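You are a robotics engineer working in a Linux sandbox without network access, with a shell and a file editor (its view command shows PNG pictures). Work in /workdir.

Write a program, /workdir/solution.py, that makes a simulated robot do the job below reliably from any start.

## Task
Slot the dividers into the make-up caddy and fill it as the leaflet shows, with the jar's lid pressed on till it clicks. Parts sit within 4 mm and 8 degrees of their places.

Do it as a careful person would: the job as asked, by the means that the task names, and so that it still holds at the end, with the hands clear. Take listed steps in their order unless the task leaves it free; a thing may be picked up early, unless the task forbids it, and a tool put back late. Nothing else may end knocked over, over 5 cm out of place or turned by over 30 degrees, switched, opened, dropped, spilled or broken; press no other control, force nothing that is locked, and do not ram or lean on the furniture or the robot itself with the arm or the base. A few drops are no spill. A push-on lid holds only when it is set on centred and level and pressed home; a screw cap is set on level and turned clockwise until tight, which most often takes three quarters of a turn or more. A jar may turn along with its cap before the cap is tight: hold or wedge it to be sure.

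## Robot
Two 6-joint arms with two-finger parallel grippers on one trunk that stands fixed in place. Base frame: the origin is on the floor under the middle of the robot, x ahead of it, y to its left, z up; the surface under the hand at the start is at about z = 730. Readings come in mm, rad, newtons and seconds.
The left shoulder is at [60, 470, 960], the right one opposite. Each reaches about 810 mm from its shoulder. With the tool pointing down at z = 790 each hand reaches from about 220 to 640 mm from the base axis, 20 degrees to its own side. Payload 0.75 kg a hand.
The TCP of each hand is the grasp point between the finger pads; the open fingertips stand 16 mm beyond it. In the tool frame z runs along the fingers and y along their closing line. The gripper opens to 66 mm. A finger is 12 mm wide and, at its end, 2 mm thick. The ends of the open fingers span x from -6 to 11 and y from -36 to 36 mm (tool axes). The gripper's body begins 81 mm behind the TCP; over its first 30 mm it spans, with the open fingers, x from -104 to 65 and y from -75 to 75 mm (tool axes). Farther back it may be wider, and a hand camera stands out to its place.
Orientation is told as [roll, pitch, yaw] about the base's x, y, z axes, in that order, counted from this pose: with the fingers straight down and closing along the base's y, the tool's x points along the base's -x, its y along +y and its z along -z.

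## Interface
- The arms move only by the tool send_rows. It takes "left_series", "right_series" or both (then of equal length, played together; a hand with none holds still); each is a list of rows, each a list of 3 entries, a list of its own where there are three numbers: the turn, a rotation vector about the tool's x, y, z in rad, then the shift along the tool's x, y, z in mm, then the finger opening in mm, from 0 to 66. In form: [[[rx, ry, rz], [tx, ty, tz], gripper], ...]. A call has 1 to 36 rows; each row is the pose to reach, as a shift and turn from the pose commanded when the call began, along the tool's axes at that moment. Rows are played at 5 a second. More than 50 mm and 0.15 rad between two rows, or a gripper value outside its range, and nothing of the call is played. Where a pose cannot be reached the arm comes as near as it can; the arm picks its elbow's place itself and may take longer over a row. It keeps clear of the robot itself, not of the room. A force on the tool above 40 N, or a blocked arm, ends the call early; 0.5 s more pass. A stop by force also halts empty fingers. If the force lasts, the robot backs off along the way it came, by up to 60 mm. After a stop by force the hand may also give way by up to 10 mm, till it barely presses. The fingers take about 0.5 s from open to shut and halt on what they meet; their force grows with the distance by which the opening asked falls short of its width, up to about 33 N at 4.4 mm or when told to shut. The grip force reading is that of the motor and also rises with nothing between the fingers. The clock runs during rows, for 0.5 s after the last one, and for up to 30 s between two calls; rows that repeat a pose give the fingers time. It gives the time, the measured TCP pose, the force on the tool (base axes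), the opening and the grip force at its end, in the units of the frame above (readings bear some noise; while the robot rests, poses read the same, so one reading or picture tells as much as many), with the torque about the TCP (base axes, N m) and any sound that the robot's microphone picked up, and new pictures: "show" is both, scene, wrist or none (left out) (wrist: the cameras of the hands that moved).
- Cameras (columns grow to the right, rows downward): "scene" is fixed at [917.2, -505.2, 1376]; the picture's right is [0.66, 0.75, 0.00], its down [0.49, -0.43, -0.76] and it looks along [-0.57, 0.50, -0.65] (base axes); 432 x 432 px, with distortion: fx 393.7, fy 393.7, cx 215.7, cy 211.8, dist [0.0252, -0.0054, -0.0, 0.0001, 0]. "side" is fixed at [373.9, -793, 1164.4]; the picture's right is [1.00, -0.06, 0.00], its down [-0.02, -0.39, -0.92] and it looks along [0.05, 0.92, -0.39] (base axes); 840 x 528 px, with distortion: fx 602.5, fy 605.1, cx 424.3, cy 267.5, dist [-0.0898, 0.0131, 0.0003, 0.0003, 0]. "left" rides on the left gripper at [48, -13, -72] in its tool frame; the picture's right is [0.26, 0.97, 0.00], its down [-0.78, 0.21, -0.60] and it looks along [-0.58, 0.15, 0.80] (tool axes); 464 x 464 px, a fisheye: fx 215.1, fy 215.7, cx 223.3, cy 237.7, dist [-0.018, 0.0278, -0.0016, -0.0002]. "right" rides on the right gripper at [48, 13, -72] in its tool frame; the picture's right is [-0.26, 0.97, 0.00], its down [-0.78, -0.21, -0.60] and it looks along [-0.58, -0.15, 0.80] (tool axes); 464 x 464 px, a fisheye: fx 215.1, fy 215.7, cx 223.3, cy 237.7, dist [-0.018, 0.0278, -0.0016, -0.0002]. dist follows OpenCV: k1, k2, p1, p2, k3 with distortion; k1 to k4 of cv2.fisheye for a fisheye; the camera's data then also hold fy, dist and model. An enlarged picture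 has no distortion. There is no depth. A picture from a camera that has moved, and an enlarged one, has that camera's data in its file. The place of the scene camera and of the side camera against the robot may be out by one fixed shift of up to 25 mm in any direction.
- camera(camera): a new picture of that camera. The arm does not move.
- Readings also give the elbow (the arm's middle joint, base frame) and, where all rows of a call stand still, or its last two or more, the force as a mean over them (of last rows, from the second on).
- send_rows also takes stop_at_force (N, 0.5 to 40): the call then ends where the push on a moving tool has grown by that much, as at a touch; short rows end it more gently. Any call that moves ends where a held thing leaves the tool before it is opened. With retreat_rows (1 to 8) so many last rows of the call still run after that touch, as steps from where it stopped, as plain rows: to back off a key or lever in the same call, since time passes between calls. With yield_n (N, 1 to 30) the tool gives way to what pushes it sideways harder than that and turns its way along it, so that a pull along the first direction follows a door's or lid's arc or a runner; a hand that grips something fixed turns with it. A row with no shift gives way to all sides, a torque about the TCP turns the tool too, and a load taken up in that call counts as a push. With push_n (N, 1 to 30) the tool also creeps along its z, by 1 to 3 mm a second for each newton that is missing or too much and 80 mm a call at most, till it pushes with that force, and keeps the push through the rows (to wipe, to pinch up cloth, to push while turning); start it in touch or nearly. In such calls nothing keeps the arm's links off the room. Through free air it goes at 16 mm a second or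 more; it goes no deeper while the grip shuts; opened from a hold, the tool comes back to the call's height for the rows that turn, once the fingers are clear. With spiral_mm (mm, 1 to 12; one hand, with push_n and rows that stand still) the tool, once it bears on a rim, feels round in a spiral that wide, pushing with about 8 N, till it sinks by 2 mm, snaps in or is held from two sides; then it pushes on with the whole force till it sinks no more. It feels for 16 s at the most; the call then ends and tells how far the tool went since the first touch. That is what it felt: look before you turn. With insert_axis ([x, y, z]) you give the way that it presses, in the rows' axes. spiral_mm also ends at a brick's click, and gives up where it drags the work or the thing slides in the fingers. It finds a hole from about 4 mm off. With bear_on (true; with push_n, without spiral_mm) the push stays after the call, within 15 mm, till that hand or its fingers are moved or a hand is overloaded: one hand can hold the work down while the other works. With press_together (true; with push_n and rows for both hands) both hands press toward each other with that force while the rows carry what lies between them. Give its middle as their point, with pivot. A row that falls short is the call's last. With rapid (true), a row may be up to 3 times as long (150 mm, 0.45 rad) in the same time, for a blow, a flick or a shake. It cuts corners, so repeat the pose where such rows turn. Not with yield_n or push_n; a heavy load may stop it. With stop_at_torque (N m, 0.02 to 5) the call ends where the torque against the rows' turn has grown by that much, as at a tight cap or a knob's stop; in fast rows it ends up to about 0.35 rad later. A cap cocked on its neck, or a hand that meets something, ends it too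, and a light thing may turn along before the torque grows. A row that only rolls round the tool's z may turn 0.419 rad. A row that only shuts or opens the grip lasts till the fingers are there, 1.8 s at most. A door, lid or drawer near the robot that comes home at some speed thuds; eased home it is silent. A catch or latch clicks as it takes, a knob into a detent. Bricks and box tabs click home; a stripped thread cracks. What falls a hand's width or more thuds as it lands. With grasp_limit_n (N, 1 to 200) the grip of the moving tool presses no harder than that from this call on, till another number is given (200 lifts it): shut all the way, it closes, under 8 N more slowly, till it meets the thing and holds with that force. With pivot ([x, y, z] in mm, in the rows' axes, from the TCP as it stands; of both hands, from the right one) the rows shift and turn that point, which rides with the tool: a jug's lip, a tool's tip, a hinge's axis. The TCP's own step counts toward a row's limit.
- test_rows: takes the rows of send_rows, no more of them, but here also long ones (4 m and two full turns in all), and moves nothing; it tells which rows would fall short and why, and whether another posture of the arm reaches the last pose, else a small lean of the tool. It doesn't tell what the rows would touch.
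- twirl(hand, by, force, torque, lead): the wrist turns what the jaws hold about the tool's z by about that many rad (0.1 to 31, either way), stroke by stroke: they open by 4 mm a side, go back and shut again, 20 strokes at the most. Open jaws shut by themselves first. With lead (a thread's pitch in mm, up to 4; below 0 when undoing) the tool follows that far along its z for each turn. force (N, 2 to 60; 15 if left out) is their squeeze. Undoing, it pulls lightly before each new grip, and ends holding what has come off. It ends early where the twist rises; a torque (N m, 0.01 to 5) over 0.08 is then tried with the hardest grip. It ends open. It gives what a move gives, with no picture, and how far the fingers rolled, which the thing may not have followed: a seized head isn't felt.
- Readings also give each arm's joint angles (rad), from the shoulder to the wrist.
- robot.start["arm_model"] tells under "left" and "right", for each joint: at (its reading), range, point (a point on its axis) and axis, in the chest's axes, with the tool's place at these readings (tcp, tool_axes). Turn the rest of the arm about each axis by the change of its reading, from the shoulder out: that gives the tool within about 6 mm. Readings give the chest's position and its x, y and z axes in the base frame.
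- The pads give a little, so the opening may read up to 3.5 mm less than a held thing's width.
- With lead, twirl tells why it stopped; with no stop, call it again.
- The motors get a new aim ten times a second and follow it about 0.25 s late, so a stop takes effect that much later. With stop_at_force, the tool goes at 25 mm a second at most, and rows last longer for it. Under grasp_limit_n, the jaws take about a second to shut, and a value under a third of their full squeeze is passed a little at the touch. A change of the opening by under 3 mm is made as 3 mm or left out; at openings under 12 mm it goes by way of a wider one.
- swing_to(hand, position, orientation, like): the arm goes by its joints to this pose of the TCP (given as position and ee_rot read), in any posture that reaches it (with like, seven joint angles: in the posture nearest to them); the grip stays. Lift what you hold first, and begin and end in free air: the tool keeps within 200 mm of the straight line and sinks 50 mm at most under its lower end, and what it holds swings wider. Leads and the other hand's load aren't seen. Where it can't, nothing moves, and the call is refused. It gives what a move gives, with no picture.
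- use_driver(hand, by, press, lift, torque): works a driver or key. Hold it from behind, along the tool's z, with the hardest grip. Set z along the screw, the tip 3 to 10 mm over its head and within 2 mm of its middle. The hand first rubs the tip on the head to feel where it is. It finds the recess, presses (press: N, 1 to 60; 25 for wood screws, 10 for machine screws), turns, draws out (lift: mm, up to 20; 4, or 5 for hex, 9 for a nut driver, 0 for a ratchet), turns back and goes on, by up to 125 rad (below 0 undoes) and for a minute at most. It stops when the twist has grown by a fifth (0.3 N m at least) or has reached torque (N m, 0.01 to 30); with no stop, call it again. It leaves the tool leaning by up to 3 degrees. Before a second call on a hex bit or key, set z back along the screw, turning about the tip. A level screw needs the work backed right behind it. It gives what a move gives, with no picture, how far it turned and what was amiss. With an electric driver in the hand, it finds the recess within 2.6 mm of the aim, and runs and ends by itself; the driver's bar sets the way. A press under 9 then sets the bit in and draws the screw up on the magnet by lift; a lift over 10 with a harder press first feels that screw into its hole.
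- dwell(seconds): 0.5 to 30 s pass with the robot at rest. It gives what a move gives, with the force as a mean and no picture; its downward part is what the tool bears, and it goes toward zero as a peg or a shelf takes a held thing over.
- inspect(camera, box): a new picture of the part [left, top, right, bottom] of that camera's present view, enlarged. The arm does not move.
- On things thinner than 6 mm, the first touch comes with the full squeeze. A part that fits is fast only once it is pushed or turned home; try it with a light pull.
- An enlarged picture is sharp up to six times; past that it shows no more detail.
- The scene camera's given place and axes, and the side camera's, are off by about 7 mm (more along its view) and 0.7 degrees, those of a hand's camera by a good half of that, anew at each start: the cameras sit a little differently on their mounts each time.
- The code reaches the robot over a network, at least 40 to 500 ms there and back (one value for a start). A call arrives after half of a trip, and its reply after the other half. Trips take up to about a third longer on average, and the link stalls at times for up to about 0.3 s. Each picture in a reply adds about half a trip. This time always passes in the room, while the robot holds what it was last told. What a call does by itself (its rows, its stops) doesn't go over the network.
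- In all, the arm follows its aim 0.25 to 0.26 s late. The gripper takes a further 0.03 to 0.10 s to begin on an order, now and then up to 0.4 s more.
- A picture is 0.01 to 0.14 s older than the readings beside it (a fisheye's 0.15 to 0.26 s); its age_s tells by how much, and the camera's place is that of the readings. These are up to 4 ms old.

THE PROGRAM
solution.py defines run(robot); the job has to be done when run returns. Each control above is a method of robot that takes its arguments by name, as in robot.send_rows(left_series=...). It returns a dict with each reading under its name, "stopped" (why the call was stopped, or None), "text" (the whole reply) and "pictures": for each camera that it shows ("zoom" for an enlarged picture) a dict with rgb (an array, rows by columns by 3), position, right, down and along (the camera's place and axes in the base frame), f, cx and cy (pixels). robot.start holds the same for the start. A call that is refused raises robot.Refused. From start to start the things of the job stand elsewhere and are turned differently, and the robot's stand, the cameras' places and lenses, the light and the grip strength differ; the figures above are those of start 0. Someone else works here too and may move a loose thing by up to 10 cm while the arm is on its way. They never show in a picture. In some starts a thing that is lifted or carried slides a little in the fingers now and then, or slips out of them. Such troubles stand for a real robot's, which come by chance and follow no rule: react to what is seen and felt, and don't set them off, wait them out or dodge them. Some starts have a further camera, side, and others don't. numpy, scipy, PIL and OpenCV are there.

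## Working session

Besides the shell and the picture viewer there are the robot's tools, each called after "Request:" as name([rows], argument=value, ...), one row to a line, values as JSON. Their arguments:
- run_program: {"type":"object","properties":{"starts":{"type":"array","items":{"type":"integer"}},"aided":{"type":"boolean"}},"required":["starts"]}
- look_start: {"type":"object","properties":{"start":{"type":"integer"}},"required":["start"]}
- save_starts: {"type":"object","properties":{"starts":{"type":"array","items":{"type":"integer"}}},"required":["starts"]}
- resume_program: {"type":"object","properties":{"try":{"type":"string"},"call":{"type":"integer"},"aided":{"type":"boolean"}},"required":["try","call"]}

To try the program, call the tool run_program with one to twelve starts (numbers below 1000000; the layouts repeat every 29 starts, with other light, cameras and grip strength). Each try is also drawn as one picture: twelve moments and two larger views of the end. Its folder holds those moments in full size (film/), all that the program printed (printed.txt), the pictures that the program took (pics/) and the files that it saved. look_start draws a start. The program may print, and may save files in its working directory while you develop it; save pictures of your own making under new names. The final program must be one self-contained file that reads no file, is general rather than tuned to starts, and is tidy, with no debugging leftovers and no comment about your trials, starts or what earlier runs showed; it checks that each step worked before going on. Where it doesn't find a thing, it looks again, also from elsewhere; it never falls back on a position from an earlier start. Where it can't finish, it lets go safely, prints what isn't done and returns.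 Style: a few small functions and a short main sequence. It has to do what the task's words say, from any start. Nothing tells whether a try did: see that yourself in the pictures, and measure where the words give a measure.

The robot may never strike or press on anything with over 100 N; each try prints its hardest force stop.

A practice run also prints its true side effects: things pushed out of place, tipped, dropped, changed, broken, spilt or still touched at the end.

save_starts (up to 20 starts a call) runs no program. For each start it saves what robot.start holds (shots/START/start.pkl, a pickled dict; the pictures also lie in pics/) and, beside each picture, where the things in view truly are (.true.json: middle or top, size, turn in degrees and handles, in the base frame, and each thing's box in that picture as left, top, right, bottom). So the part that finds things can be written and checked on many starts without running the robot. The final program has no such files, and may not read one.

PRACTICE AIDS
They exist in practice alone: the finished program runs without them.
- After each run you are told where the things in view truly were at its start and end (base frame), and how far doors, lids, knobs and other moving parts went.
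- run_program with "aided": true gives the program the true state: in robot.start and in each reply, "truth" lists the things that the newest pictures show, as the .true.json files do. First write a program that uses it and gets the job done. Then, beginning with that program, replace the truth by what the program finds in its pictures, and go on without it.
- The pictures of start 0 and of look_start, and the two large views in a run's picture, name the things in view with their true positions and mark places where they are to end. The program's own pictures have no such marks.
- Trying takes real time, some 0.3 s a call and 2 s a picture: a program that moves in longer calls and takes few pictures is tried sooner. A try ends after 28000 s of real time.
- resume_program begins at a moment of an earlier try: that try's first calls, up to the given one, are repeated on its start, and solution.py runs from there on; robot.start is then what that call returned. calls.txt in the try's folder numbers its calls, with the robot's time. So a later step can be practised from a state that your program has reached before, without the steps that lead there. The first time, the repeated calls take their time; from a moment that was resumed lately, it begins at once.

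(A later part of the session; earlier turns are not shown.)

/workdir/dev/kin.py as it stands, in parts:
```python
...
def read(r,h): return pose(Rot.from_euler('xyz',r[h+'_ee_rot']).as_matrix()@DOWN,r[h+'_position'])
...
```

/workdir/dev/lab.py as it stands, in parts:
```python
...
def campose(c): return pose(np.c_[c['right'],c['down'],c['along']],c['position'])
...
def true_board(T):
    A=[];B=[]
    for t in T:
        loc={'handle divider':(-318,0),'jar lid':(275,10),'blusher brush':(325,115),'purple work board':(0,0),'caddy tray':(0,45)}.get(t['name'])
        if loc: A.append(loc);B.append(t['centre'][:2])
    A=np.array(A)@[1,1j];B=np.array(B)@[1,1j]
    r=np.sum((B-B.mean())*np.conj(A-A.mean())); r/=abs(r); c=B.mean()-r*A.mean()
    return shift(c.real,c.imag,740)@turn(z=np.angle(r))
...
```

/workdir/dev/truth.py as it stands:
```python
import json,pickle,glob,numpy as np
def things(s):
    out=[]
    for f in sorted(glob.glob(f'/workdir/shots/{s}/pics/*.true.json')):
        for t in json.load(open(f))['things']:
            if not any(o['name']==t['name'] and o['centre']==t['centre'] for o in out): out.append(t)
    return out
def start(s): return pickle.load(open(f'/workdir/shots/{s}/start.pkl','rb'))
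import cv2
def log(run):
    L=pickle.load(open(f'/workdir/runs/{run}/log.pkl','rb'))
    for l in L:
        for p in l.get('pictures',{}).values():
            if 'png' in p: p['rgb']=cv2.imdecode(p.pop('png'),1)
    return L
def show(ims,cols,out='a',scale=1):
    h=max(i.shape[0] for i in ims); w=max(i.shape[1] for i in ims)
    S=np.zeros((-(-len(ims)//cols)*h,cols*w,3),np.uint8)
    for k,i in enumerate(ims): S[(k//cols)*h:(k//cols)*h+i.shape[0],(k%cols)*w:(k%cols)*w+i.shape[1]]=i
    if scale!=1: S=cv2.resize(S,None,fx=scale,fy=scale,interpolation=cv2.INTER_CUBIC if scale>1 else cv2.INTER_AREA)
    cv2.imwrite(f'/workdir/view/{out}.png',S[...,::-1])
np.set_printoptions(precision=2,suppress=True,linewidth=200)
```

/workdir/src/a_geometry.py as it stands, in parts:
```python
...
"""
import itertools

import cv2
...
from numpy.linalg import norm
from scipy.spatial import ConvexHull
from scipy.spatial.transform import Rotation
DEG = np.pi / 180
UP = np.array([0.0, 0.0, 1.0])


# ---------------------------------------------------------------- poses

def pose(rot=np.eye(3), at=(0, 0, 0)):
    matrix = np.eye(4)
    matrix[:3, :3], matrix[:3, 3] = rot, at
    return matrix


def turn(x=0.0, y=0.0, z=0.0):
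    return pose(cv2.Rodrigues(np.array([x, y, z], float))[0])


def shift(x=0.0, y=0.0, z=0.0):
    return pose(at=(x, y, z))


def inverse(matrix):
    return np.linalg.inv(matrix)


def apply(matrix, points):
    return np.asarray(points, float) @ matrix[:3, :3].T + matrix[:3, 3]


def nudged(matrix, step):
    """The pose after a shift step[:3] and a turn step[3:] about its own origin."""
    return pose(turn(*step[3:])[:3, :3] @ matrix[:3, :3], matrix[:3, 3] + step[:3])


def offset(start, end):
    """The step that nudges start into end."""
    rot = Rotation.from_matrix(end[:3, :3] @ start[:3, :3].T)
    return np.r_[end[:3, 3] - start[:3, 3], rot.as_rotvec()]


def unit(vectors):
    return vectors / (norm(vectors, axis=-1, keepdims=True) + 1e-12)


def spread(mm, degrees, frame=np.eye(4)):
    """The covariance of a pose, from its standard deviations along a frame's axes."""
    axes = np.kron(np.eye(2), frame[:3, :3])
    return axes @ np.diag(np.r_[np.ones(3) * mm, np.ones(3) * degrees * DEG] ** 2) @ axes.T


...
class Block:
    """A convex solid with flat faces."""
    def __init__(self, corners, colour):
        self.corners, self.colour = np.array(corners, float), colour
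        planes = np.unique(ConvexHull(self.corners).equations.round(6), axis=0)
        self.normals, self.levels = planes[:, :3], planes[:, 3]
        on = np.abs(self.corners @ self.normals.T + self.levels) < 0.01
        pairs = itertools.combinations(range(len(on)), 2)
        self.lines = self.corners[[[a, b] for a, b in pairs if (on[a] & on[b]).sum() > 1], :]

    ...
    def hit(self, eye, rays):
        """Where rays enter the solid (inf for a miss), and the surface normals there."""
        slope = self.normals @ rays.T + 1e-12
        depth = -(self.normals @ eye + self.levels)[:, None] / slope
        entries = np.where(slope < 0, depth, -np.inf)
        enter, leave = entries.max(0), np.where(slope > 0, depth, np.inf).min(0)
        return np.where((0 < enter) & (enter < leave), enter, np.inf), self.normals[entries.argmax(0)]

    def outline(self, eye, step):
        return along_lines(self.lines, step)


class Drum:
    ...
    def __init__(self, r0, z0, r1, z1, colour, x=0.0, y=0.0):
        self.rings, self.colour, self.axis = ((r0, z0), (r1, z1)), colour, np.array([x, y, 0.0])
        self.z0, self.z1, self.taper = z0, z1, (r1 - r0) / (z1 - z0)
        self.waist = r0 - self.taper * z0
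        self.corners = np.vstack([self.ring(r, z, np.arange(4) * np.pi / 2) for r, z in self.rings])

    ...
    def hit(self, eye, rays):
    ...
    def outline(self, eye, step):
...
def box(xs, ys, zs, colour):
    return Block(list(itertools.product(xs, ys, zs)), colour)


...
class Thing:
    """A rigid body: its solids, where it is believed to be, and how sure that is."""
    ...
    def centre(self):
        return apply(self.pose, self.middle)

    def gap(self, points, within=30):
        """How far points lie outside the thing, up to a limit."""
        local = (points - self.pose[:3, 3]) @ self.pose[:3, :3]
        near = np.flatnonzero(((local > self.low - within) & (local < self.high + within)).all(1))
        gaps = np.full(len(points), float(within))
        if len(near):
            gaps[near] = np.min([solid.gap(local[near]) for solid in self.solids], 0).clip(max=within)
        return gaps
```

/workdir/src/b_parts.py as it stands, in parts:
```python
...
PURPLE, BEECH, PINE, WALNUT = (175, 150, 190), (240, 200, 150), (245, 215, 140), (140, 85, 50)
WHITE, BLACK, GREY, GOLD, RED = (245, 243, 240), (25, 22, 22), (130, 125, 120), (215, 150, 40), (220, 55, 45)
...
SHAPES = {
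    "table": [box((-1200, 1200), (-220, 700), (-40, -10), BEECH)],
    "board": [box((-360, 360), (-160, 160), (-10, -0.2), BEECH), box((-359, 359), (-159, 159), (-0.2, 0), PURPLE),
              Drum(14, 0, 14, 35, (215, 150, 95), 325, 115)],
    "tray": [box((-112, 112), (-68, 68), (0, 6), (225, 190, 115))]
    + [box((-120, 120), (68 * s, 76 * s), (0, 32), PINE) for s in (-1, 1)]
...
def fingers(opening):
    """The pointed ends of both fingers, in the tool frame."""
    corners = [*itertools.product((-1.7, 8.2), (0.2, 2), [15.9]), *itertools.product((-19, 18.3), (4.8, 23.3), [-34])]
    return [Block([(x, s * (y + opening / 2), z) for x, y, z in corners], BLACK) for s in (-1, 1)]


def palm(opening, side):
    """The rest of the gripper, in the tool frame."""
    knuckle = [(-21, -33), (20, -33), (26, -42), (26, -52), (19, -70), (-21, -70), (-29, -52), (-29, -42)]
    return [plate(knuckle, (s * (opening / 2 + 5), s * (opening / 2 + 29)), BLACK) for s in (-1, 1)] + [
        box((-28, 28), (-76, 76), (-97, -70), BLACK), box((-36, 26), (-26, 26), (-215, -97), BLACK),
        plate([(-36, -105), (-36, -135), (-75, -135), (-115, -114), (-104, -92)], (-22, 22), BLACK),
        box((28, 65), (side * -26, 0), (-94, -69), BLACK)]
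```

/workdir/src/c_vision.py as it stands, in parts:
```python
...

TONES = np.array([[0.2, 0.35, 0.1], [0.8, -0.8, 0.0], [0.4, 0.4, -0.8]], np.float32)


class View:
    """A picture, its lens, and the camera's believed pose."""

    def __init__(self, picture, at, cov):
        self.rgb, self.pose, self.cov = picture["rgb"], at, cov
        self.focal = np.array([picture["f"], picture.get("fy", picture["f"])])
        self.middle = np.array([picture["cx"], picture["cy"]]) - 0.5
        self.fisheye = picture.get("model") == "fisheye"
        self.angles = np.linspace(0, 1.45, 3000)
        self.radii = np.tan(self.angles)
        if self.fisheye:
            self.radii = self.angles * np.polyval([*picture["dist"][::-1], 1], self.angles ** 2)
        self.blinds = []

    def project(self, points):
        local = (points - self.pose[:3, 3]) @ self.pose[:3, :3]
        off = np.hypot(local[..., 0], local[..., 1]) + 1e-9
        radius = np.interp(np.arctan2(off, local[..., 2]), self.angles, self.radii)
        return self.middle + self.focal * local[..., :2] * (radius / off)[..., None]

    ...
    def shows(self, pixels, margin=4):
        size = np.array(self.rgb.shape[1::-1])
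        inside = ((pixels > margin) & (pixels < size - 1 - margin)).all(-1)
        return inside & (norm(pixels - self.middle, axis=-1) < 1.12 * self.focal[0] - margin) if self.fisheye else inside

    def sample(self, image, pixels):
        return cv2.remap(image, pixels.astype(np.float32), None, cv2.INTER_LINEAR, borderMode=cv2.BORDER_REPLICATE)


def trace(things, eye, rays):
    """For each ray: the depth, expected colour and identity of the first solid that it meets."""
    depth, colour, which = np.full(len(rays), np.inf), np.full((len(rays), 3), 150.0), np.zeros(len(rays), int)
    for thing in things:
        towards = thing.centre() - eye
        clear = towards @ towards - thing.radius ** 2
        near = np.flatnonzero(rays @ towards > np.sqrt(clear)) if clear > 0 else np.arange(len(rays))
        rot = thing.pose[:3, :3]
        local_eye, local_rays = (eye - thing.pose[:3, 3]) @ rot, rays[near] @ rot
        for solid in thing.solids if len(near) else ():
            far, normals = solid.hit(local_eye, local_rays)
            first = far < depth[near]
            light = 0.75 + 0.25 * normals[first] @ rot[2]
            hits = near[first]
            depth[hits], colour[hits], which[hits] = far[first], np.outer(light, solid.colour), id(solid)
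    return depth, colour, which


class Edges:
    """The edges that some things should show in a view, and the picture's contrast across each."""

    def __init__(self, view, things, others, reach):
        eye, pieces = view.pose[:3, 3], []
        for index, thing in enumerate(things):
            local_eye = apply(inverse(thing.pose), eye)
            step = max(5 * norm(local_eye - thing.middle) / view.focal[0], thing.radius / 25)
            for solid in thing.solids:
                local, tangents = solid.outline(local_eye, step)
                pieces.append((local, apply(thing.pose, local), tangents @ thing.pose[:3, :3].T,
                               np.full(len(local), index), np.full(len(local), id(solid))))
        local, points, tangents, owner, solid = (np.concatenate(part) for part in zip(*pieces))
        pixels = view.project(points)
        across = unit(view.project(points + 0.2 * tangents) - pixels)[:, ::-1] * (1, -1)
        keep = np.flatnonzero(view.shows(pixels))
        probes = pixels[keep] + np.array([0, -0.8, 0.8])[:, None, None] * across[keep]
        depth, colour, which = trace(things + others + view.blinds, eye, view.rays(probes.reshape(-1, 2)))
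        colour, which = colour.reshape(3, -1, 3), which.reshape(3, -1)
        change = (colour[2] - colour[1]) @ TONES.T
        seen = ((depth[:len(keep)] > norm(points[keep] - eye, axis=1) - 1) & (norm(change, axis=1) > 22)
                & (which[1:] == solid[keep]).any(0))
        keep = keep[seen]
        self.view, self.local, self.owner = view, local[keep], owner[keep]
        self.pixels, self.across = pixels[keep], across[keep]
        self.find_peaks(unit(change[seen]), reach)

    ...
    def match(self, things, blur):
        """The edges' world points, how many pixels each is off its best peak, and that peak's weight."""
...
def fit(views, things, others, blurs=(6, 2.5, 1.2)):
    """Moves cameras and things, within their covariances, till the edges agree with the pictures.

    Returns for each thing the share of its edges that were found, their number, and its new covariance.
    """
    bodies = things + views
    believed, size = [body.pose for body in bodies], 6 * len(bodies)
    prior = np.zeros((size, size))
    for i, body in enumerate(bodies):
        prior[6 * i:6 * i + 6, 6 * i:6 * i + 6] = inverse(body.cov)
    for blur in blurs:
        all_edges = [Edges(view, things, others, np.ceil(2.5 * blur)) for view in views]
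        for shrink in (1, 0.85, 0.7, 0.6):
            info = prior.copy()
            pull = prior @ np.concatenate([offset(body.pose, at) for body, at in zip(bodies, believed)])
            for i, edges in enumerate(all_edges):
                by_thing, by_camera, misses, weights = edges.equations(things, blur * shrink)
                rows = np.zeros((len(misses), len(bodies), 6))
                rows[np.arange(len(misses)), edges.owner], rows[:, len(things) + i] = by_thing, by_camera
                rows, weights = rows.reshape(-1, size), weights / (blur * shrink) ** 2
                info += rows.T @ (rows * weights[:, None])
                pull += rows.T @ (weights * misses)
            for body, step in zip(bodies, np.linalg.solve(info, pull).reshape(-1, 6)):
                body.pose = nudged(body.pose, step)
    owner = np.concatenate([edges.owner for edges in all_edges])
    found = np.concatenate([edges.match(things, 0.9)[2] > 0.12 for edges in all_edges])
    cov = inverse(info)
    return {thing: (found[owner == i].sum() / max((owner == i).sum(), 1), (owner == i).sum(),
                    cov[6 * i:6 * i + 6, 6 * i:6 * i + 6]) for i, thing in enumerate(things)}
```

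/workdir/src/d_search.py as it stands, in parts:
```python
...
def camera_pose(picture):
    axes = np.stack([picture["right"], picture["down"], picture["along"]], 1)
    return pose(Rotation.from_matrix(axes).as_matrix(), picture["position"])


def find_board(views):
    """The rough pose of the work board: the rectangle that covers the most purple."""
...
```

View /workdir/view/a.png

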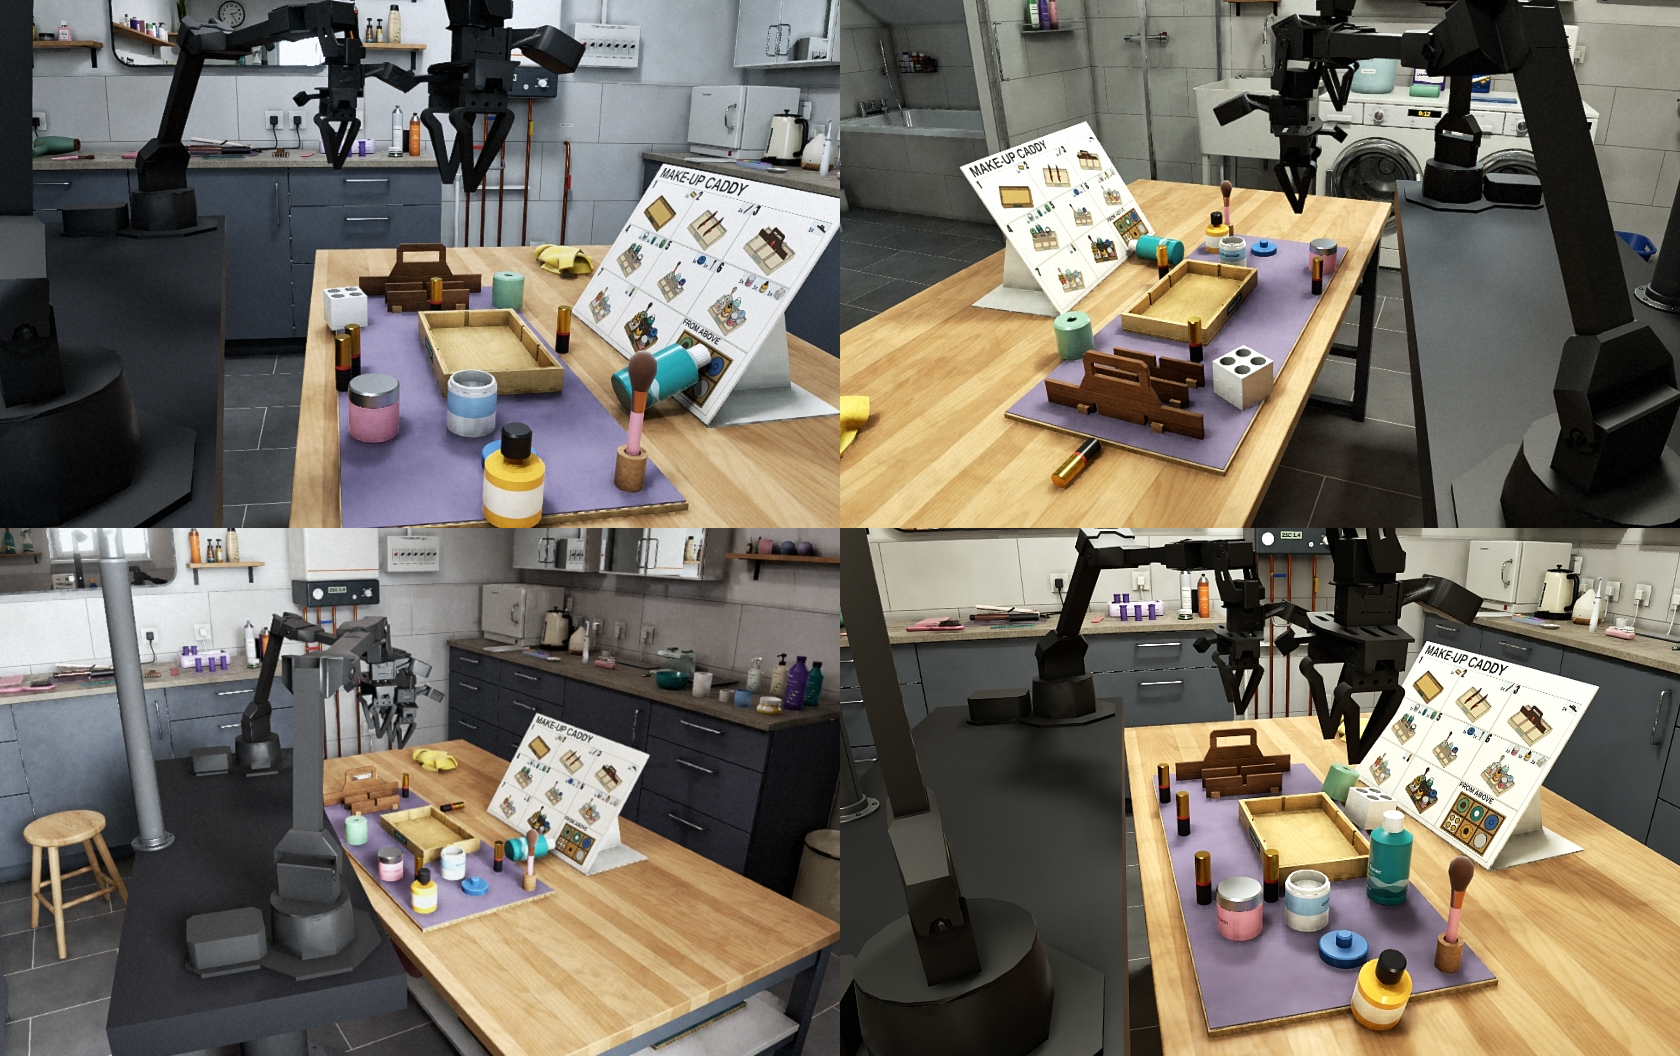

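```bash
cd /workdir && python - <<'E'
import re
p='src/a_geometry.py'; s=open(p).read()
a=s.index('def pose('); b=s.index('def inverse')
s=s[:a]+'''def pose(rot=np.eye(3), at=(0, 0, 0)):
    """One pose, or a stack of them."""
    matrix = np.zeros(np.broadcast_shapes(np.shape(rot)[:-2], np.shape(at)[:-1]) + (4, 4))
    matrix[..., :3, :3], matrix[..., :3, 3], matrix[..., 3, 3] = rot, at, 1
    return matrix


def vector(*parts):
    return np.stack(np.broadcast_arrays(*parts), -1).astype(float)


def turn(x=0.0, y=0.0, z=0.0):
    angles = vector(x, y, z)
    return pose(Rotation.from_rotvec(angles.reshape(-1, 3)).as_matrix().reshape(angles.shape + (3,)))


def shift(x=0.0, y=0.0, z=0.0):
    return pose(at=vector(x, y, z))


'''+s[b:]
a=s.index('def apply('); b=s.index('def offset')
s=s[:a]+'''def apply(matrix, points):
    origin = matrix[..., None, :3, 3] if np.ndim(points) > 1 else matrix[..., :3, 3]
    return points @ np.swapaxes(matrix[..., :3, :3], -1, -2) + origin


def nudged(matrix, step):
    """The pose after a shift step[:3] and a turn step[3:] about its own origin."""
    return pose((turn(*step.T[3:]) @ matrix)[..., :3, :3], matrix[..., :3, 3] + step[..., :3])


'''+s[b:]
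s=s.replace('''UP = np.array([0.0, 0.0, 1.0])
''','''UP = np.array([0.0, 0.0, 1.0])
DICE = np.random.default_rng(0)
''').replace('import itertools\n','import copy\nimport itertools\nfrom functools import cached_property\n')
s=s.replace('''    def gap(self, points, within=30):''','''    def moved(self, at):
        twin = copy.copy(self)
        twin.pose = at
        return twin

    @cached_property
    def skin(self):
        """Scattered points on the surface in random order, their normals and their colours."""
        found = []
        for eye in self.middle + 3 * self.radius * unit(DICE.normal(size=(40, 3))):
            rays = unit(DICE.uniform(self.low, self.high, (40, 3)) - eye)
            depth, colours, normals, _ = trace([self.moved(pose())], eye, rays)
            found.append(np.stack([eye + depth[:, None] * rays, normals, colours], 1)[depth < np.inf])
        return DICE.permutation(np.vstack(found)).transpose(1, 0, 2)

    @cached_property
    def feelers(self):
        """Points that stand for the thing in tests for collisions."""
        points = np.vstack([solid.corners for solid in self.solids]
                           + [solid.outline(UP, 4)[0] for solid in self.solids] + [self.skin[0]])
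        return points[np.unique(points // (5 + self.radius / 9), axis=0, return_index=True)[1]]

    def gap(self, points, within=30):''')
s+='''

def trace(things, eye, rays):
    """For each ray: the depth, colour, normal and identity of the first solid that it meets."""
    depth, which = np.full(len(rays), np.inf), np.zeros(len(rays), int)
    colours, normals = np.full(rays.shape, 90.0), np.zeros(rays.shape)
    for thing in things:
        towards = thing.centre() - eye
        clear = towards @ towards - thing.radius ** 2
        near = np.flatnonzero(rays @ towards > np.sqrt(clear)) if clear > 0 else np.arange(len(rays))
        rot = thing.pose[:3, :3]
        local_eye, local_rays = (eye - thing.pose[:3, 3]) @ rot, rays[near] @ rot
        for solid in thing.solids if len(near) else ():
            far, facing = solid.hit(local_eye, local_rays)
            first = far < depth[near]
            hits = near[first]
            depth[hits], colours[hits], which[hits] = far[first], solid.colour, id(solid)
            normals[hits] = facing[first] @ rot.T
    return depth, colours, normals, which


def dropped(thing, poses, ground):
    """The poses, raised or lowered till the thing rests on what is under it."""
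    sky = 1e5 * UP
    lines = (apply(poses, thing.feelers[ConvexHull(thing.feelers).vertices]) - sky).reshape(-1, 3)
    free = np.minimum(trace(ground, sky, unit(lines))[0] - norm(lines, axis=1), 1000)
    return shift(z=-free.reshape(poses.shape[:-2] + (-1,)).min(-1)) @ poses
'''
open(p,'w').write(s)

p='src/c_vision.py'; s=open(p).read()
a=s.index('def trace('); b=s.index('class Edges')
s=s[:a]+s[b:]
s=s.replace('''def __init__(self, picture, at, cov):
        self.rgb, self.pose, self.cov = picture["rgb"], at, cov''','''def __init__(self, picture, at, cov, riders=()):
        self.rgb, self.pose, self.cov, self.riders = picture["rgb"], at, cov, riders''')
s=s.replace('''        self.blinds = []
''','')
s=s.replace('''"""A picture, its lens, and the camera's believed pose."""''','''"""A picture, its lens, the camera's believed pose, and the things that ride in the camera's frame."""''')
s=s.replace('''borderMode=cv2.BORDER_REPLICATE)
''','''borderMode=cv2.BORDER_REPLICATE)

    def expect(self, things, pixels):
        """The depth, shaded colour and solid that each pixel should show."""
        things = things + [rider.moved(self.pose @ rider.pose) for rider in self.riders]
        depth, colours, normals, which = trace(things, self.pose[:3, 3], self.rays(pixels.reshape(-1, 2)))
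        return depth, colours * (0.75 + 0.25 * normals[:, 2:]), which
''')
s=s.replace("trace(things + others + view.blinds, eye, view.rays(probes.reshape(-1, 2)))","view.expect(things + others, probes)")
a=s.index('    owner = np.concatenate([edges.owner')
s=s[:a]+'''    found = np.concatenate([edges.match(things, 0.9)[2] > 0.12 for edges in all_edges])
    owners = np.vstack([vector(edges.owner, len(things) + i) for i, edges in enumerate(all_edges)])
    own, cov = [found[(owners == i).any(1)] for i in range(len(bodies))], inverse(info)
    return {body: Match(own[i].sum() / (len(own[i]) + 1), len(own[i]), cov[6 * i:6 * i + 6, 6 * i:6 * i + 6])
            for i, body in enumerate(bodies)}
'''
s=s.replace("Returns for each thing the share","Returns for each of them the share")
s=s.replace('''np.float32)


class View''','''np.float32)
Match = namedtuple("Match", "share count cov")


class View''')
open(p,'w').write(s)
p='src/a_geometry.py'; s=open(p).read(); s=s.replace('from functools','from collections import namedtuple\nfrom functools'); open(p,'w').write(s)
p='src/b_parts.py'; s=open(p).read()
s=s.replace('''    "tray": [box''','''    "leaflet": [Block([(x, y + d, z) for x in (-210, 210) for y, z in ((0, 0), (140, 263)) for d in (0, 3)], WHITE)],
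    "tray": [box''')
open(p,'w').write(s)
E
cd dev && python - <<'E'
from lab import *
# platform front edge and top from side views
for s,px in ((24,[(1120-840,706-528),(1122-840,1050-528)]),(21,[(226,217),(200,527)]),(7,[(1394-840,181),(1452-840,527)]),(0,[(308,168),(150,527)])):
    c=truth.start(s)['pictures']['side']; v=View(c,campose(c),None)
    r=v.rays(np.array(px,float)); e=v.pose[:3,3]
    print(s,e,[(e+r*((z-e[2])/r[:,2:])).round().tolist() for z in (820,833)])
# table near edge in board frame
for s,px in ((24,[(1125-840,730-528),(1160-840,1055-528)]),(21,[(316,250),(289,527)]),(7,[(1390-840,203),(1240-840,527)])):
    c=truth.start(s)['pictures']['side']; v=View(c,campose(c),None); r=v.rays(np.array(px,float)); e=v.pose[:3,3]
    print(s,apply(inverse(true_board(truth.things(s))),e+r*((730-e[2])/r[:,2:])).round().tolist())
E
```

```text
24 [ 212.7 -851.4 1167.2] [[[183.0, 546.0, 820.0], [184.0, -486.0, 820.0]], [[185.0, 494.0, 833.0], [185.0, -499.0, 833.0]]]
21 [ 206.2 -905.8 1085. ] [[[185.0, 606.0, 820.0], [170.0, -525.0, 820.0]], [[186.0, 532.0, 833.0], [172.0, -544.0, 833.0]]]
7 [ 266.   841.1 1214.8] [[[189.0, -609.0, 820.0], [172.0, 464.0, 820.0]], [[192.0, -561.0, 833.0], [175.0, 477.0, 833.0]]]
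0 [ 373.9 -793.  1164.4] [[[176.0, 649.0, 820.0], [193.0, -451.0, 820.0]], [[184.0, 595.0, 833.0], [200.0, -464.0, 833.0]]]
24 [[-707.0, -189.0, -10.0], [362.0, -198.0, -10.0]]
21 [[-691.0, -201.0, -10.0], [343.0, -203.0, -10.0]]
7 [[714.0, -196.0, -10.0], [-429.0, -200.0, -10.0]]
```

```bash
cd /workdir/dev && python - <<'E'
from lab import *
ims=[]
for s,cam in ((17,'side'),(17,'scene'),(18,'side'),(11,'scene')):
    c=truth.start(s)['pictures'][cam]; v=View(c,campose(c),None); im=c['rgb'].copy()
    b=box((-200,185),(-610,610),(775,833),BLACK); P=b.outline(UP,15)[0]
    u=cv2.projectPoints((P-v.pose[:3,3])@v.pose[:3,:3],np.zeros(3),np.zeros(3),np.array([[c['f'],0,c['cx']],[0,c['fy'],c['cy']],[0,0,1]]),np.array(c['dist'],float))[0][:,0]
    for p in u:
        if abs(p).max()<2000: cv2.circle(im,tuple(p.round().astype(int).tolist()),1,(255,0,0),-1)
    ims.append(im)
show([np.hstack([ims[0][:432],ims[1]]) if 0 else np.hstack([ims[0],cv2.resize(ims[1],(528,528))]),np.hstack([ims[2],cv2.resize(ims[3],(528,528))])],1)
E
```

```text
(no output)
```

View /workdir/view/a.png

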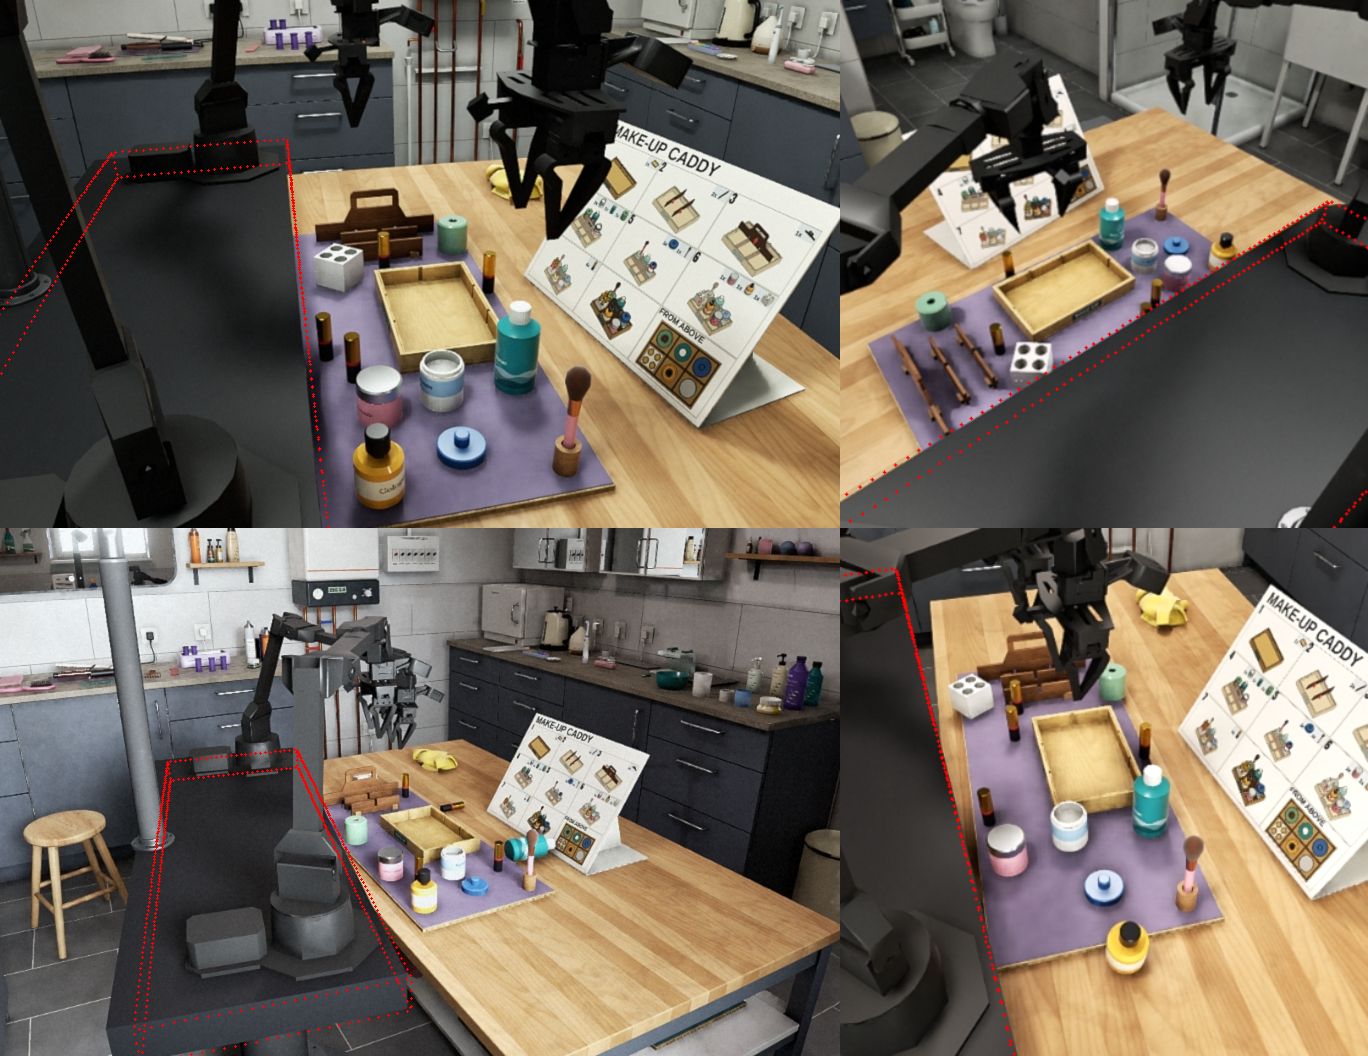

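```bash
cd /workdir && cat > src/e_arm.py <<'E'


# ---------------------------------------------------------------- the arms

UPPER_ARM, FOREARM, HAND = (59.55, 0, 300), 300, 199.7
LOWEST, HIGHEST = np.array([-2.6, -1.5, 0.62, -1.9, 0.3, -2.85]), np.array([2.6, 1.17, 2.75, 1.9, 2.05, 2.85])
FRICTION = np.array([2.8, 9, 10, 4.5, 5.3, 3]) / 1e3
DRAG, SAG = np.array([[0, 21, 0, 0, 0, 0], [0, 25, 20, 50, 48, 0]]) / 1e6
FAST, BRISK, SLOW = 42, 14, 4


class Trouble(Exception):
    """A step did not go as planned."""


def forward(joints):
    """The tool's pose as seen from the shoulder."""
    waist, shoulder, elbow, twist, wrist, roll = np.moveaxis(joints, -1, 0)
    return (turn(z=waist) @ turn(y=shoulder) @ shift(*UPPER_ARM) @ turn(y=elbow) @ turn(z=twist)
            @ shift(z=FOREARM) @ turn(y=wrist) @ turn(z=roll) @ shift(z=HAND))


def backward(tool):
    """The joint angles for a tool pose; the arm is straight where that is out of reach."""
    x, y, z = np.moveaxis(apply(tool, -HAND * UP), -1, 0)
    upper, kink = norm(UPPER_ARM), np.arctan2(UPPER_ARM[0], UPPER_ARM[2])
    bend = np.arccos(np.clip((x * x + y * y + z * z - upper ** 2 - FOREARM ** 2) / (2 * upper * FOREARM), -1, 1))
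    slope = np.arctan2(np.hypot(x, y), z) - np.arctan2(FOREARM * np.sin(bend), upper + FOREARM * np.cos(bend))
    rest = turn(y=-slope - bend) @ turn(z=-np.arctan2(y, x)) @ tool
    return vector(np.arctan2(y, x), slope - kink, bend + kink, np.arctan2(rest[..., 1, 2], rest[..., 0, 2]),
                  np.arccos(rest[..., 2, 2].clip(-1, 1)), np.arctan2(rest[..., 2, 1], -rest[..., 2, 0]))


def lead(joints, trend):
    """How far the commands must lead the joints, against friction and weight."""
    heights = forward(joints + 1e-4 * np.eye(7, 6))[:, 2, 3]
    levers = (heights[:6] - heights[6]) / 1e-4
    return SAG * levers + trend * (FRICTION + DRAG * np.abs(levers))


def between(start, end, step=15):
    """Poses along the straight way from one pose to another."""
    change = offset(start, end)
    count = int(max(norm(change[:3]), 100 * norm(change[3:])) / step) + 1
    return nudged(start, np.outer(np.arange(1, count + 1) / count, change))


class Arm:
    """One arm in the board's frame, with what the pictures have taught about its errors."""

    def __init__(self, robot, name, base):
        self.robot, self.name, self.side = robot, name, 1 if name == "left" else -1
        self.base, self.shoulder = base, shift(60, 470 * self.side, 960)
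        self.errors = np.zeros(18)
        self.doubt = block_diag(spread((25, 25, 4), (0.5, 0.5, 3)), np.eye(6) * (2 * DEG) ** 2, spread(1.5, 0.4))
        self.load, self.hold, self.opening = None, pose(), 66.0
        self.read(robot.start)
        self.aim, self.trend, self.trim = self.joints, np.zeros(6), np.zeros(6)
        self.command = self.joints + lead(self.joints, 0) * 0.75
        self.mount = inverse(self.shoulder @ forward(self.joints)) @ camera_pose(robot.start["pictures"][name])
        self.mount[:3, 3] = 48, -13 * self.side, -73.6

    def read(self, reply):
        rot = Rotation.from_euler("xyz", reply[self.name + "_ee_rot"]).as_matrix() * (-1, 1, -1)
        self.joints = backward(inverse(self.shoulder) @ pose(rot, reply[self.name + "_position"]))
        self.width, self.report = reply[self.name + "_opening"], reply["text"]
        self.force = np.array(reply.get(self.name + "_mean force", reply[self.name + "_force"]))

    def ends(self, errors):
        """The true pose of the shoulder, and the true tool as seen from the nominal one."""
        return nudged(self.base @ self.shoulder, errors[..., :6]), nudged(pose(), errors[..., 12:])

    def tool(self, joints=None, change=0):
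        errors = self.errors + change
        shoulder, tip = self.ends(errors)
        return shoulder @ forward((self.joints if joints is None else joints) + errors[..., 6:12]) @ tip

    def solve(self, tool):
        shoulder, tip = self.ends(self.errors)
        return backward(inverse(shoulder) @ tool @ inverse(tip)) - self.errors[6:12]

    def sensitivity(self, joints):
        """The camera's pose, and how that changes with the arm's errors."""
        cameras = self.tool(joints, 1e-5 * np.eye(19, 18)) @ self.mount
        return cameras[-1], np.array([offset(cameras[-1], camera) for camera in cameras[:-1]]).T / 1e-5

    def view(self, picture, joints):
        camera, slopes = self.sensitivity(joints)
        jaws = Thing("jaws", fingers(self.width) + palm(self.width, self.side)[:2], inverse(self.mount))
        load = [self.load.moved(jaws.pose @ self.hold)] if self.load else []
        return View(picture, camera, slopes @ self.doubt @ slopes.T, [jaws] + load)

    def learn(self, view, cov, joints):
        """Updates the arm's errors from a camera pose that was fitted to a picture."""
        camera, slopes = self.sensitivity(joints)
        gain = self.doubt @ slopes.T @ inverse(view.cov)
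        self.errors = self.errors + gain @ offset(camera, view.pose)
        self.doubt = self.doubt - gain @ (view.cov - cov) @ gain.T

    def forget(self, travel):
        """Lets the doubt grow with the joints' travel."""
        drift = block_diag(spread(0.3, 0.01), np.eye(6) * (0.03 * DEG) ** 2, spread(0.5, 0.12))
        self.doubt = self.doubt + drift * min(0.1 + 2 * travel, 1)

    def find_mount(self, pictures):
        """Finds the camera's place on the gripper from pictures of the open fingers."""
        tips, steps = Thing("fingers", fingers(66)), []
        tips.cov = spread(1e-3, 1e-3)
        for picture in pictures:
            view = View(picture, self.mount, spread(3, 0.25))
            fit([view], [tips], [Thing("knuckles", palm(66, self.side)[:2])], (8, 4, 2, 1.2))
            steps.append(offset(self.mount, view.pose))
        self.mount = nudged(self.mount, np.median(steps, 0))

    def send(self, commands):
        steps = [offset(pose(), step) for step in inverse(forward(self.command)) @ forward(commands)]
        rows = [[step[3:].tolist(), step[:3].tolist(), float(self.opening)] for step in steps]
        reply = self.robot.send_rows(**{self.name + "_series": rows})
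        self.command = commands[-1]
        self.read(reply)
        if reply["stopped"]:
            self.command = self.aim = self.joints
            raise Trouble(reply["stopped"])

    def follow(self, path, pace):
        """Goes through joint positions, easing in and out, at up to pace mm a row."""
        commands, costs = [self.command], [0]
        self.forget(norm(path[-1] - self.aim))
        for joints in path:
            change = offset(forward(self.aim), forward(joints))
            self.trend = np.where(np.abs(joints - self.aim) > 1e-3, np.sign(joints - self.aim), self.trend)
            commands += [at + lead(at, self.trend) + self.trim for at in (self.aim, joints)]
            costs += [30 * norm(commands[-2] - commands[-3]), max(norm(change[:3]), 330 * norm(change[3:])) / pace]
            self.aim = joints
        clock = np.cumsum(np.array(costs) + 1e-6)
        ticks = clock[-1] * (1 - np.cos(np.linspace(0, np.pi, int(clock[-1] * np.pi / 2) + 3)[1:])) / 2
        rows = vector(*[np.interp(ticks, clock, angles) for angles in np.transpose(commands)])
        for first in range(0, len(rows), 36):
            self.send(rows[first:first + 36])

    def line(self, target, pace):
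        self.follow(self.solve(between(self.tool(self.aim), target)), pace)

    def grip(self, opening):
        self.opening = np.clip(opening, 0, 66)
        self.send(np.array([self.command] * 3))
E
cat >> src/d_search.py <<'E'


def tint(colours):
    """Colours in a space where shading matters little."""
    return np.log(np.float32(colours) + 25) @ np.array([[7, -7, 0], [2.5, 2.5, -5], [0.7, 0.8, 0.3]], np.float32).T


def likeness(seen, expected):
    return -np.log1p(((seen - expected) ** 2).sum(-1).clip(max=12))


class Evidence:
    """A view set against what the known things alone would show."""

    def __init__(self, view, known):
        self.view, (height, width) = view, view.rgb.shape[:2]
        pixels = vector(*np.meshgrid(np.arange(0, width, 2), np.arange(0, height, 2)))
        self.depth, expected, _ = view.expect(known, pixels)
        self.depth[~view.shows(pixels).ravel()] = 0
        self.seen, self.columns = tint(view.rgb[::2, ::2].reshape(-1, 3)), pixels.shape[1]
        plain = (self.depth > 0) & (self.depth < 700) & (expected.sum(1) > 400)
        if plain.any():
            self.seen -= np.median(self.seen[plain] - tint(expected[plain]), 0)
        self.usual = likeness(self.seen, tint(expected))

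    def index(self, points):
        """The pixel of each point, and whether the point would be in sight."""
        column, row = np.moveaxis((self.view.project(points) / 2 + 0.5).astype(int).clip(0, self.columns - 1), -1, 0)
        index = row * self.columns + column
        return index, self.depth[index] + 3 > norm(points - self.view.pose[:3, 3], axis=-1)

    def support(self, thing, poses):
        """For each pose: how much better the thing would explain the colours, and how much of it would show."""
        points, normals, colours = thing.skin[:, :120]
        points, normals = apply(poses, points), apply(pose(poses[:, :3, :3]), normals)
        index, visible = self.index(points)
        weights = visible * (normals * unit(self.view.pose[:3, 3] - points)).sum(-1).clip(0)
        gains = likeness(self.seen[index], tint(colours * (0.75 + 0.25 * normals[..., 2:]))) - self.usual[index]
        return (weights * gains).mean(1), weights.mean(1)


def support(evidence, thing, poses):
    gains, weights = np.sum([witness.support(thing, poses) for witness in evidence], 0)
    return gains / (weights + 0.08)


def sightings(evidence, thing, count):
    """The places where most views show unexplained colours of a thing."""
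    grid = vector(*np.meshgrid(np.arange(-560, 561, 5), np.arange(-220, 401, 5), (3, 25)))
    total, seen = np.zeros((2,) + grid.shape[:3])
    for witness in evidence:
        colours = tint(0.85 * np.unique(thing.skin[2], axis=0))
        gains = np.max([likeness(witness.seen, colour) for colour in colours], 0) - witness.usual
        index, visible = witness.index(grid)
        total, seen = total + visible * gains[index].clip(-0.5), seen + visible
    heat, places = cv2.GaussianBlur(total / (seen + 0.5), (0, 0), min(thing.high - thing.low) / 20 + 0.3), []
    for _ in range(count):
        places.append(grid.reshape(-1, 3)[heat.argmax()])
        heat[norm((grid - places[-1])[..., :2], axis=-1) < 40] = -9
    return places


def guess(evidence, thing, place, ground):
    """The resting pose near a place that best explains the colours, and its score."""
    tilts = np.repeat((0, 0, 17, 90, 90, 90, 90, 180), 40) * DEG
    poses = turn(z=DICE.uniform(0, 2 * np.pi, len(tilts))) @ turn(x=tilts)
    poses = shift(*(place + DICE.normal(0, thing.radius / 5, (len(tilts), 3))).T) @ poses
    for scale in (1, 0.6, 0.35, 0):
        resting = dropped(thing, poses @ shift(*-thing.middle), ground)
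        scores = support(evidence, thing, resting)
        poses = np.repeat(poses[np.argsort(-scores)[:12]], 12, 0)
        steps = DICE.normal(0, scale, (len(poses), 6)) * (6, 6, 0, 0.15, 0.15, 0.3)
        steps[::2, 3:5] = 0
        poses = nudged(poses, steps)
    return resting[scores.argmax()], scores.max()
E
sed -i 's/^from scipy.spatial import ConvexHull/from scipy.linalg import block_diag\nfrom scipy.spatial import ConvexHull/' src/a_geometry.py
python - <<'E'
p='/workdir/src/b_parts.py'; s=open(p).read()
s=s.replace('(-220, 700), (-40, -10), BEECH)],','(-200, 560), (-40, -10), BEECH)],\n    "trunk": [box((-200, 185), (-610, 610), (775, 833), (60, 60, 60))],').replace('(-1200, 1200)','(-700, 700)')
open(p,'w').write(s)
E
cd dev && cat > t16.py <<'E'
from lab import *
class Stub: pass
SEATS=[('tray',shift(0,45)),('short divider',shift(-218)@turn(z=np.pi/2)),('short divider',shift(-268)@turn(z=np.pi/2)),('handle divider',shift(-318)@turn(z=np.pi/2)),('jar lid',shift(275,10))]
for s in map(int,sys.argv[1:]):
    L=log(f'007_start{s}'); r=Stub(); r.start=L[0]; t0=time.time()
    vs=[View(p,camera_pose(p),None) for l in L for k,p in l['pictures'].items()]
    sc,B=find_board(vs); BT=true_board(truth.things(s)); base=inverse(B)
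    marks=[Thing('board',SHAPES['board'])]+[Thing(n,SHAPES[n],p) for n,p in SEATS]
    for m in marks: m.cov=spread(.01,.001)
    oth=[Thing('table',SHAPES['table']),Thing('trunk',SHAPES['trunk'],base)]
    views=[]; out=[]
    for h in ('left','right'):
        a=Arm(r,h,base); shots=[]
        for l in L:
            if h in l['pictures']: a.read(l); shots.append((l['pictures'][h],a.joints))
        a.find_mount([p for p,q in shots]); o=[]
        for p,q in shots:
            v=a.view(p,q); m=fit([v],marks,oth,(14,8,4,2,1.2))[v]; o.append(m.share)
        D=a.doubt; o2=[]; o3=[]
        for rep in range(2):
          a.doubt=D
          for i in np.argsort(o)[::-1]:
            p,q=shots[i]; a.forget(1); v=a.view(p,q); P=v.pose; m=fit([v],marks,oth,(14,8,4,2,1.2)[3*rep if rep or not o2 else 1:])[v]; a.learn(v,m.cov,q)
            o2.append(m.share); o3.append(norm(offset(P,v.pose)[:3]))
            if rep: views.append(v)
        out.append(f'{np.array(o)} {np.array(o2[6:])} {np.array(o3[9:]).round(1)}')
    print(s,(offset(BT,B)[[0,1,5]]*[1,1,57]).round(),*out,round(time.time()-t0,1),sep='\n  ')
    pickle.dump((views,oth),open(f'/tmp/views{s}.pkl','wb'))
E
python t16.py 3 4 7 9 12 16 18 19 20 21 24 27 | paste -sd' ' | sed 's/   */ /g; s/\([0-9]\) \([0-9]* \[\)/\1\n\2/g; s/0\././g'
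```

```text
3 [-16. 1. .] [.89 .89 .87 .87 .93 .92] [.92 .92 .88 .89 .86 .87] [.8 2. 1.2] [.9 .91 .9 .85 .94 .81] [.94 .93 .9 .9 .85 .85] [.5 2.4 .9] 2.9
4 [ 2. 3. -3.] [.86 .85 .84 .83 .91 .84] [.91 .85 .85 .84 .84 .83] [.5 1.6 1. ] [.9 .95 .82 .9 .88 .97] [.98 .95 .9 .9 .87 .82] [1.1 1.5 .7] 2.9
7 [-5. 2. .] [.89 .87 .87 .87 .89 .95] [.95 .89 .88 .87 .87 .87] [1.9 1.3 1.4] [.89 .86 .86 .83 .92 .87] [.92 .89 .88 .86 .87 .83] [.6 1.7 2.2] 2.8
9 [-6. 15. -2.] [.85 .83 .81 .86 .81 .87] [.49 .41 .25 .64 .08 .82] [4.5 1. 6.5] [.9 .93 .87 .84 .91 .96] [.96 .93 .92 .89 .87 .84] [.4 .3 1.1] 2.6
12 [-4. -. -2.] [.84 .87 .83 .79 .85 .87] [.86 .87 .85 .83 .82 .78] [1.8 1.5 1.6] [.84 .87 .88 .81 .89 .87] [.88 .87 .87 .87 .84 .81] [1.2 1.5 2.4] 2.8
16 [-2. -5. 2.] [.86 .89 .91 .88 .89 .83] [.91 .9 .89 .88 .86 .83] [1.6 1.2 1.1] [.9 .87 .8 .87 .95 .89] [.95 .9 .9 .87 .87 .8 ] [.2 1.3 .6] 2.6
18 [-2. -4. -1.] [.66 .77 .79 .72 .71 .79] [.79 .77 .78 .72 .71 .68] [2.5 1.1 1.3] [.77 .87 .88 .77 .9 .89] [.9 .89 .84 .87 .78 .77] [.5 1.5 3. ] 2.9
19 [ 2. -2. -3.] [.79 .84 .8 .91 .86 .89] [.91 .89 .86 .85 .79 .78] [1.4 1.6 1.2] [.84 .88 .88 .91 .93 .85] [.93 .91 .89 .87 .84 .85] [1.2 1.4 .8] 2.9
20 [-2. 6. -2.] [.91 .85 .81 .87 .91 .85] [.91 .91 .88 .86 .85 .79] [2.4 .8 1.3] [.89 .95 .85 .82 .9 .88] [.95 .9 .9 .86 .84 .82] [.5 2.4 1.9] 2.8
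21 [-3. -7. .] [.88 .89 .87 .91 .88 .86] [.91 .89 .88 .88 .87 .87] [1.3 .9 2.3] [.82 .9 .9 .86 .9 .85] [.91 .89 .89 .86 .85 .82] [1.8 .4 1.5] 2.8
24 [ -3. -15. -1.] [.8 .88 .86 .83 .93 .88] [.92 .87 .88 .85 .82 .8 ] [3.3 2.2 1.6] [.83 .88 .78 .81 .9 .88] [.9 .88 .89 .83 .8 .78] [.3 .4 .6] 2.9
27 [-6. 5. -2.] [.84 .85 .89 .83 .92 .89] [.92 .89 .88 .84 .84 .83] [.8 1.8 1.2] [.87 .93 .85 .84 .93 .86] [.93 .92 .88 .86 .86 .84] [.3 1.9 2.4] 3.0
```

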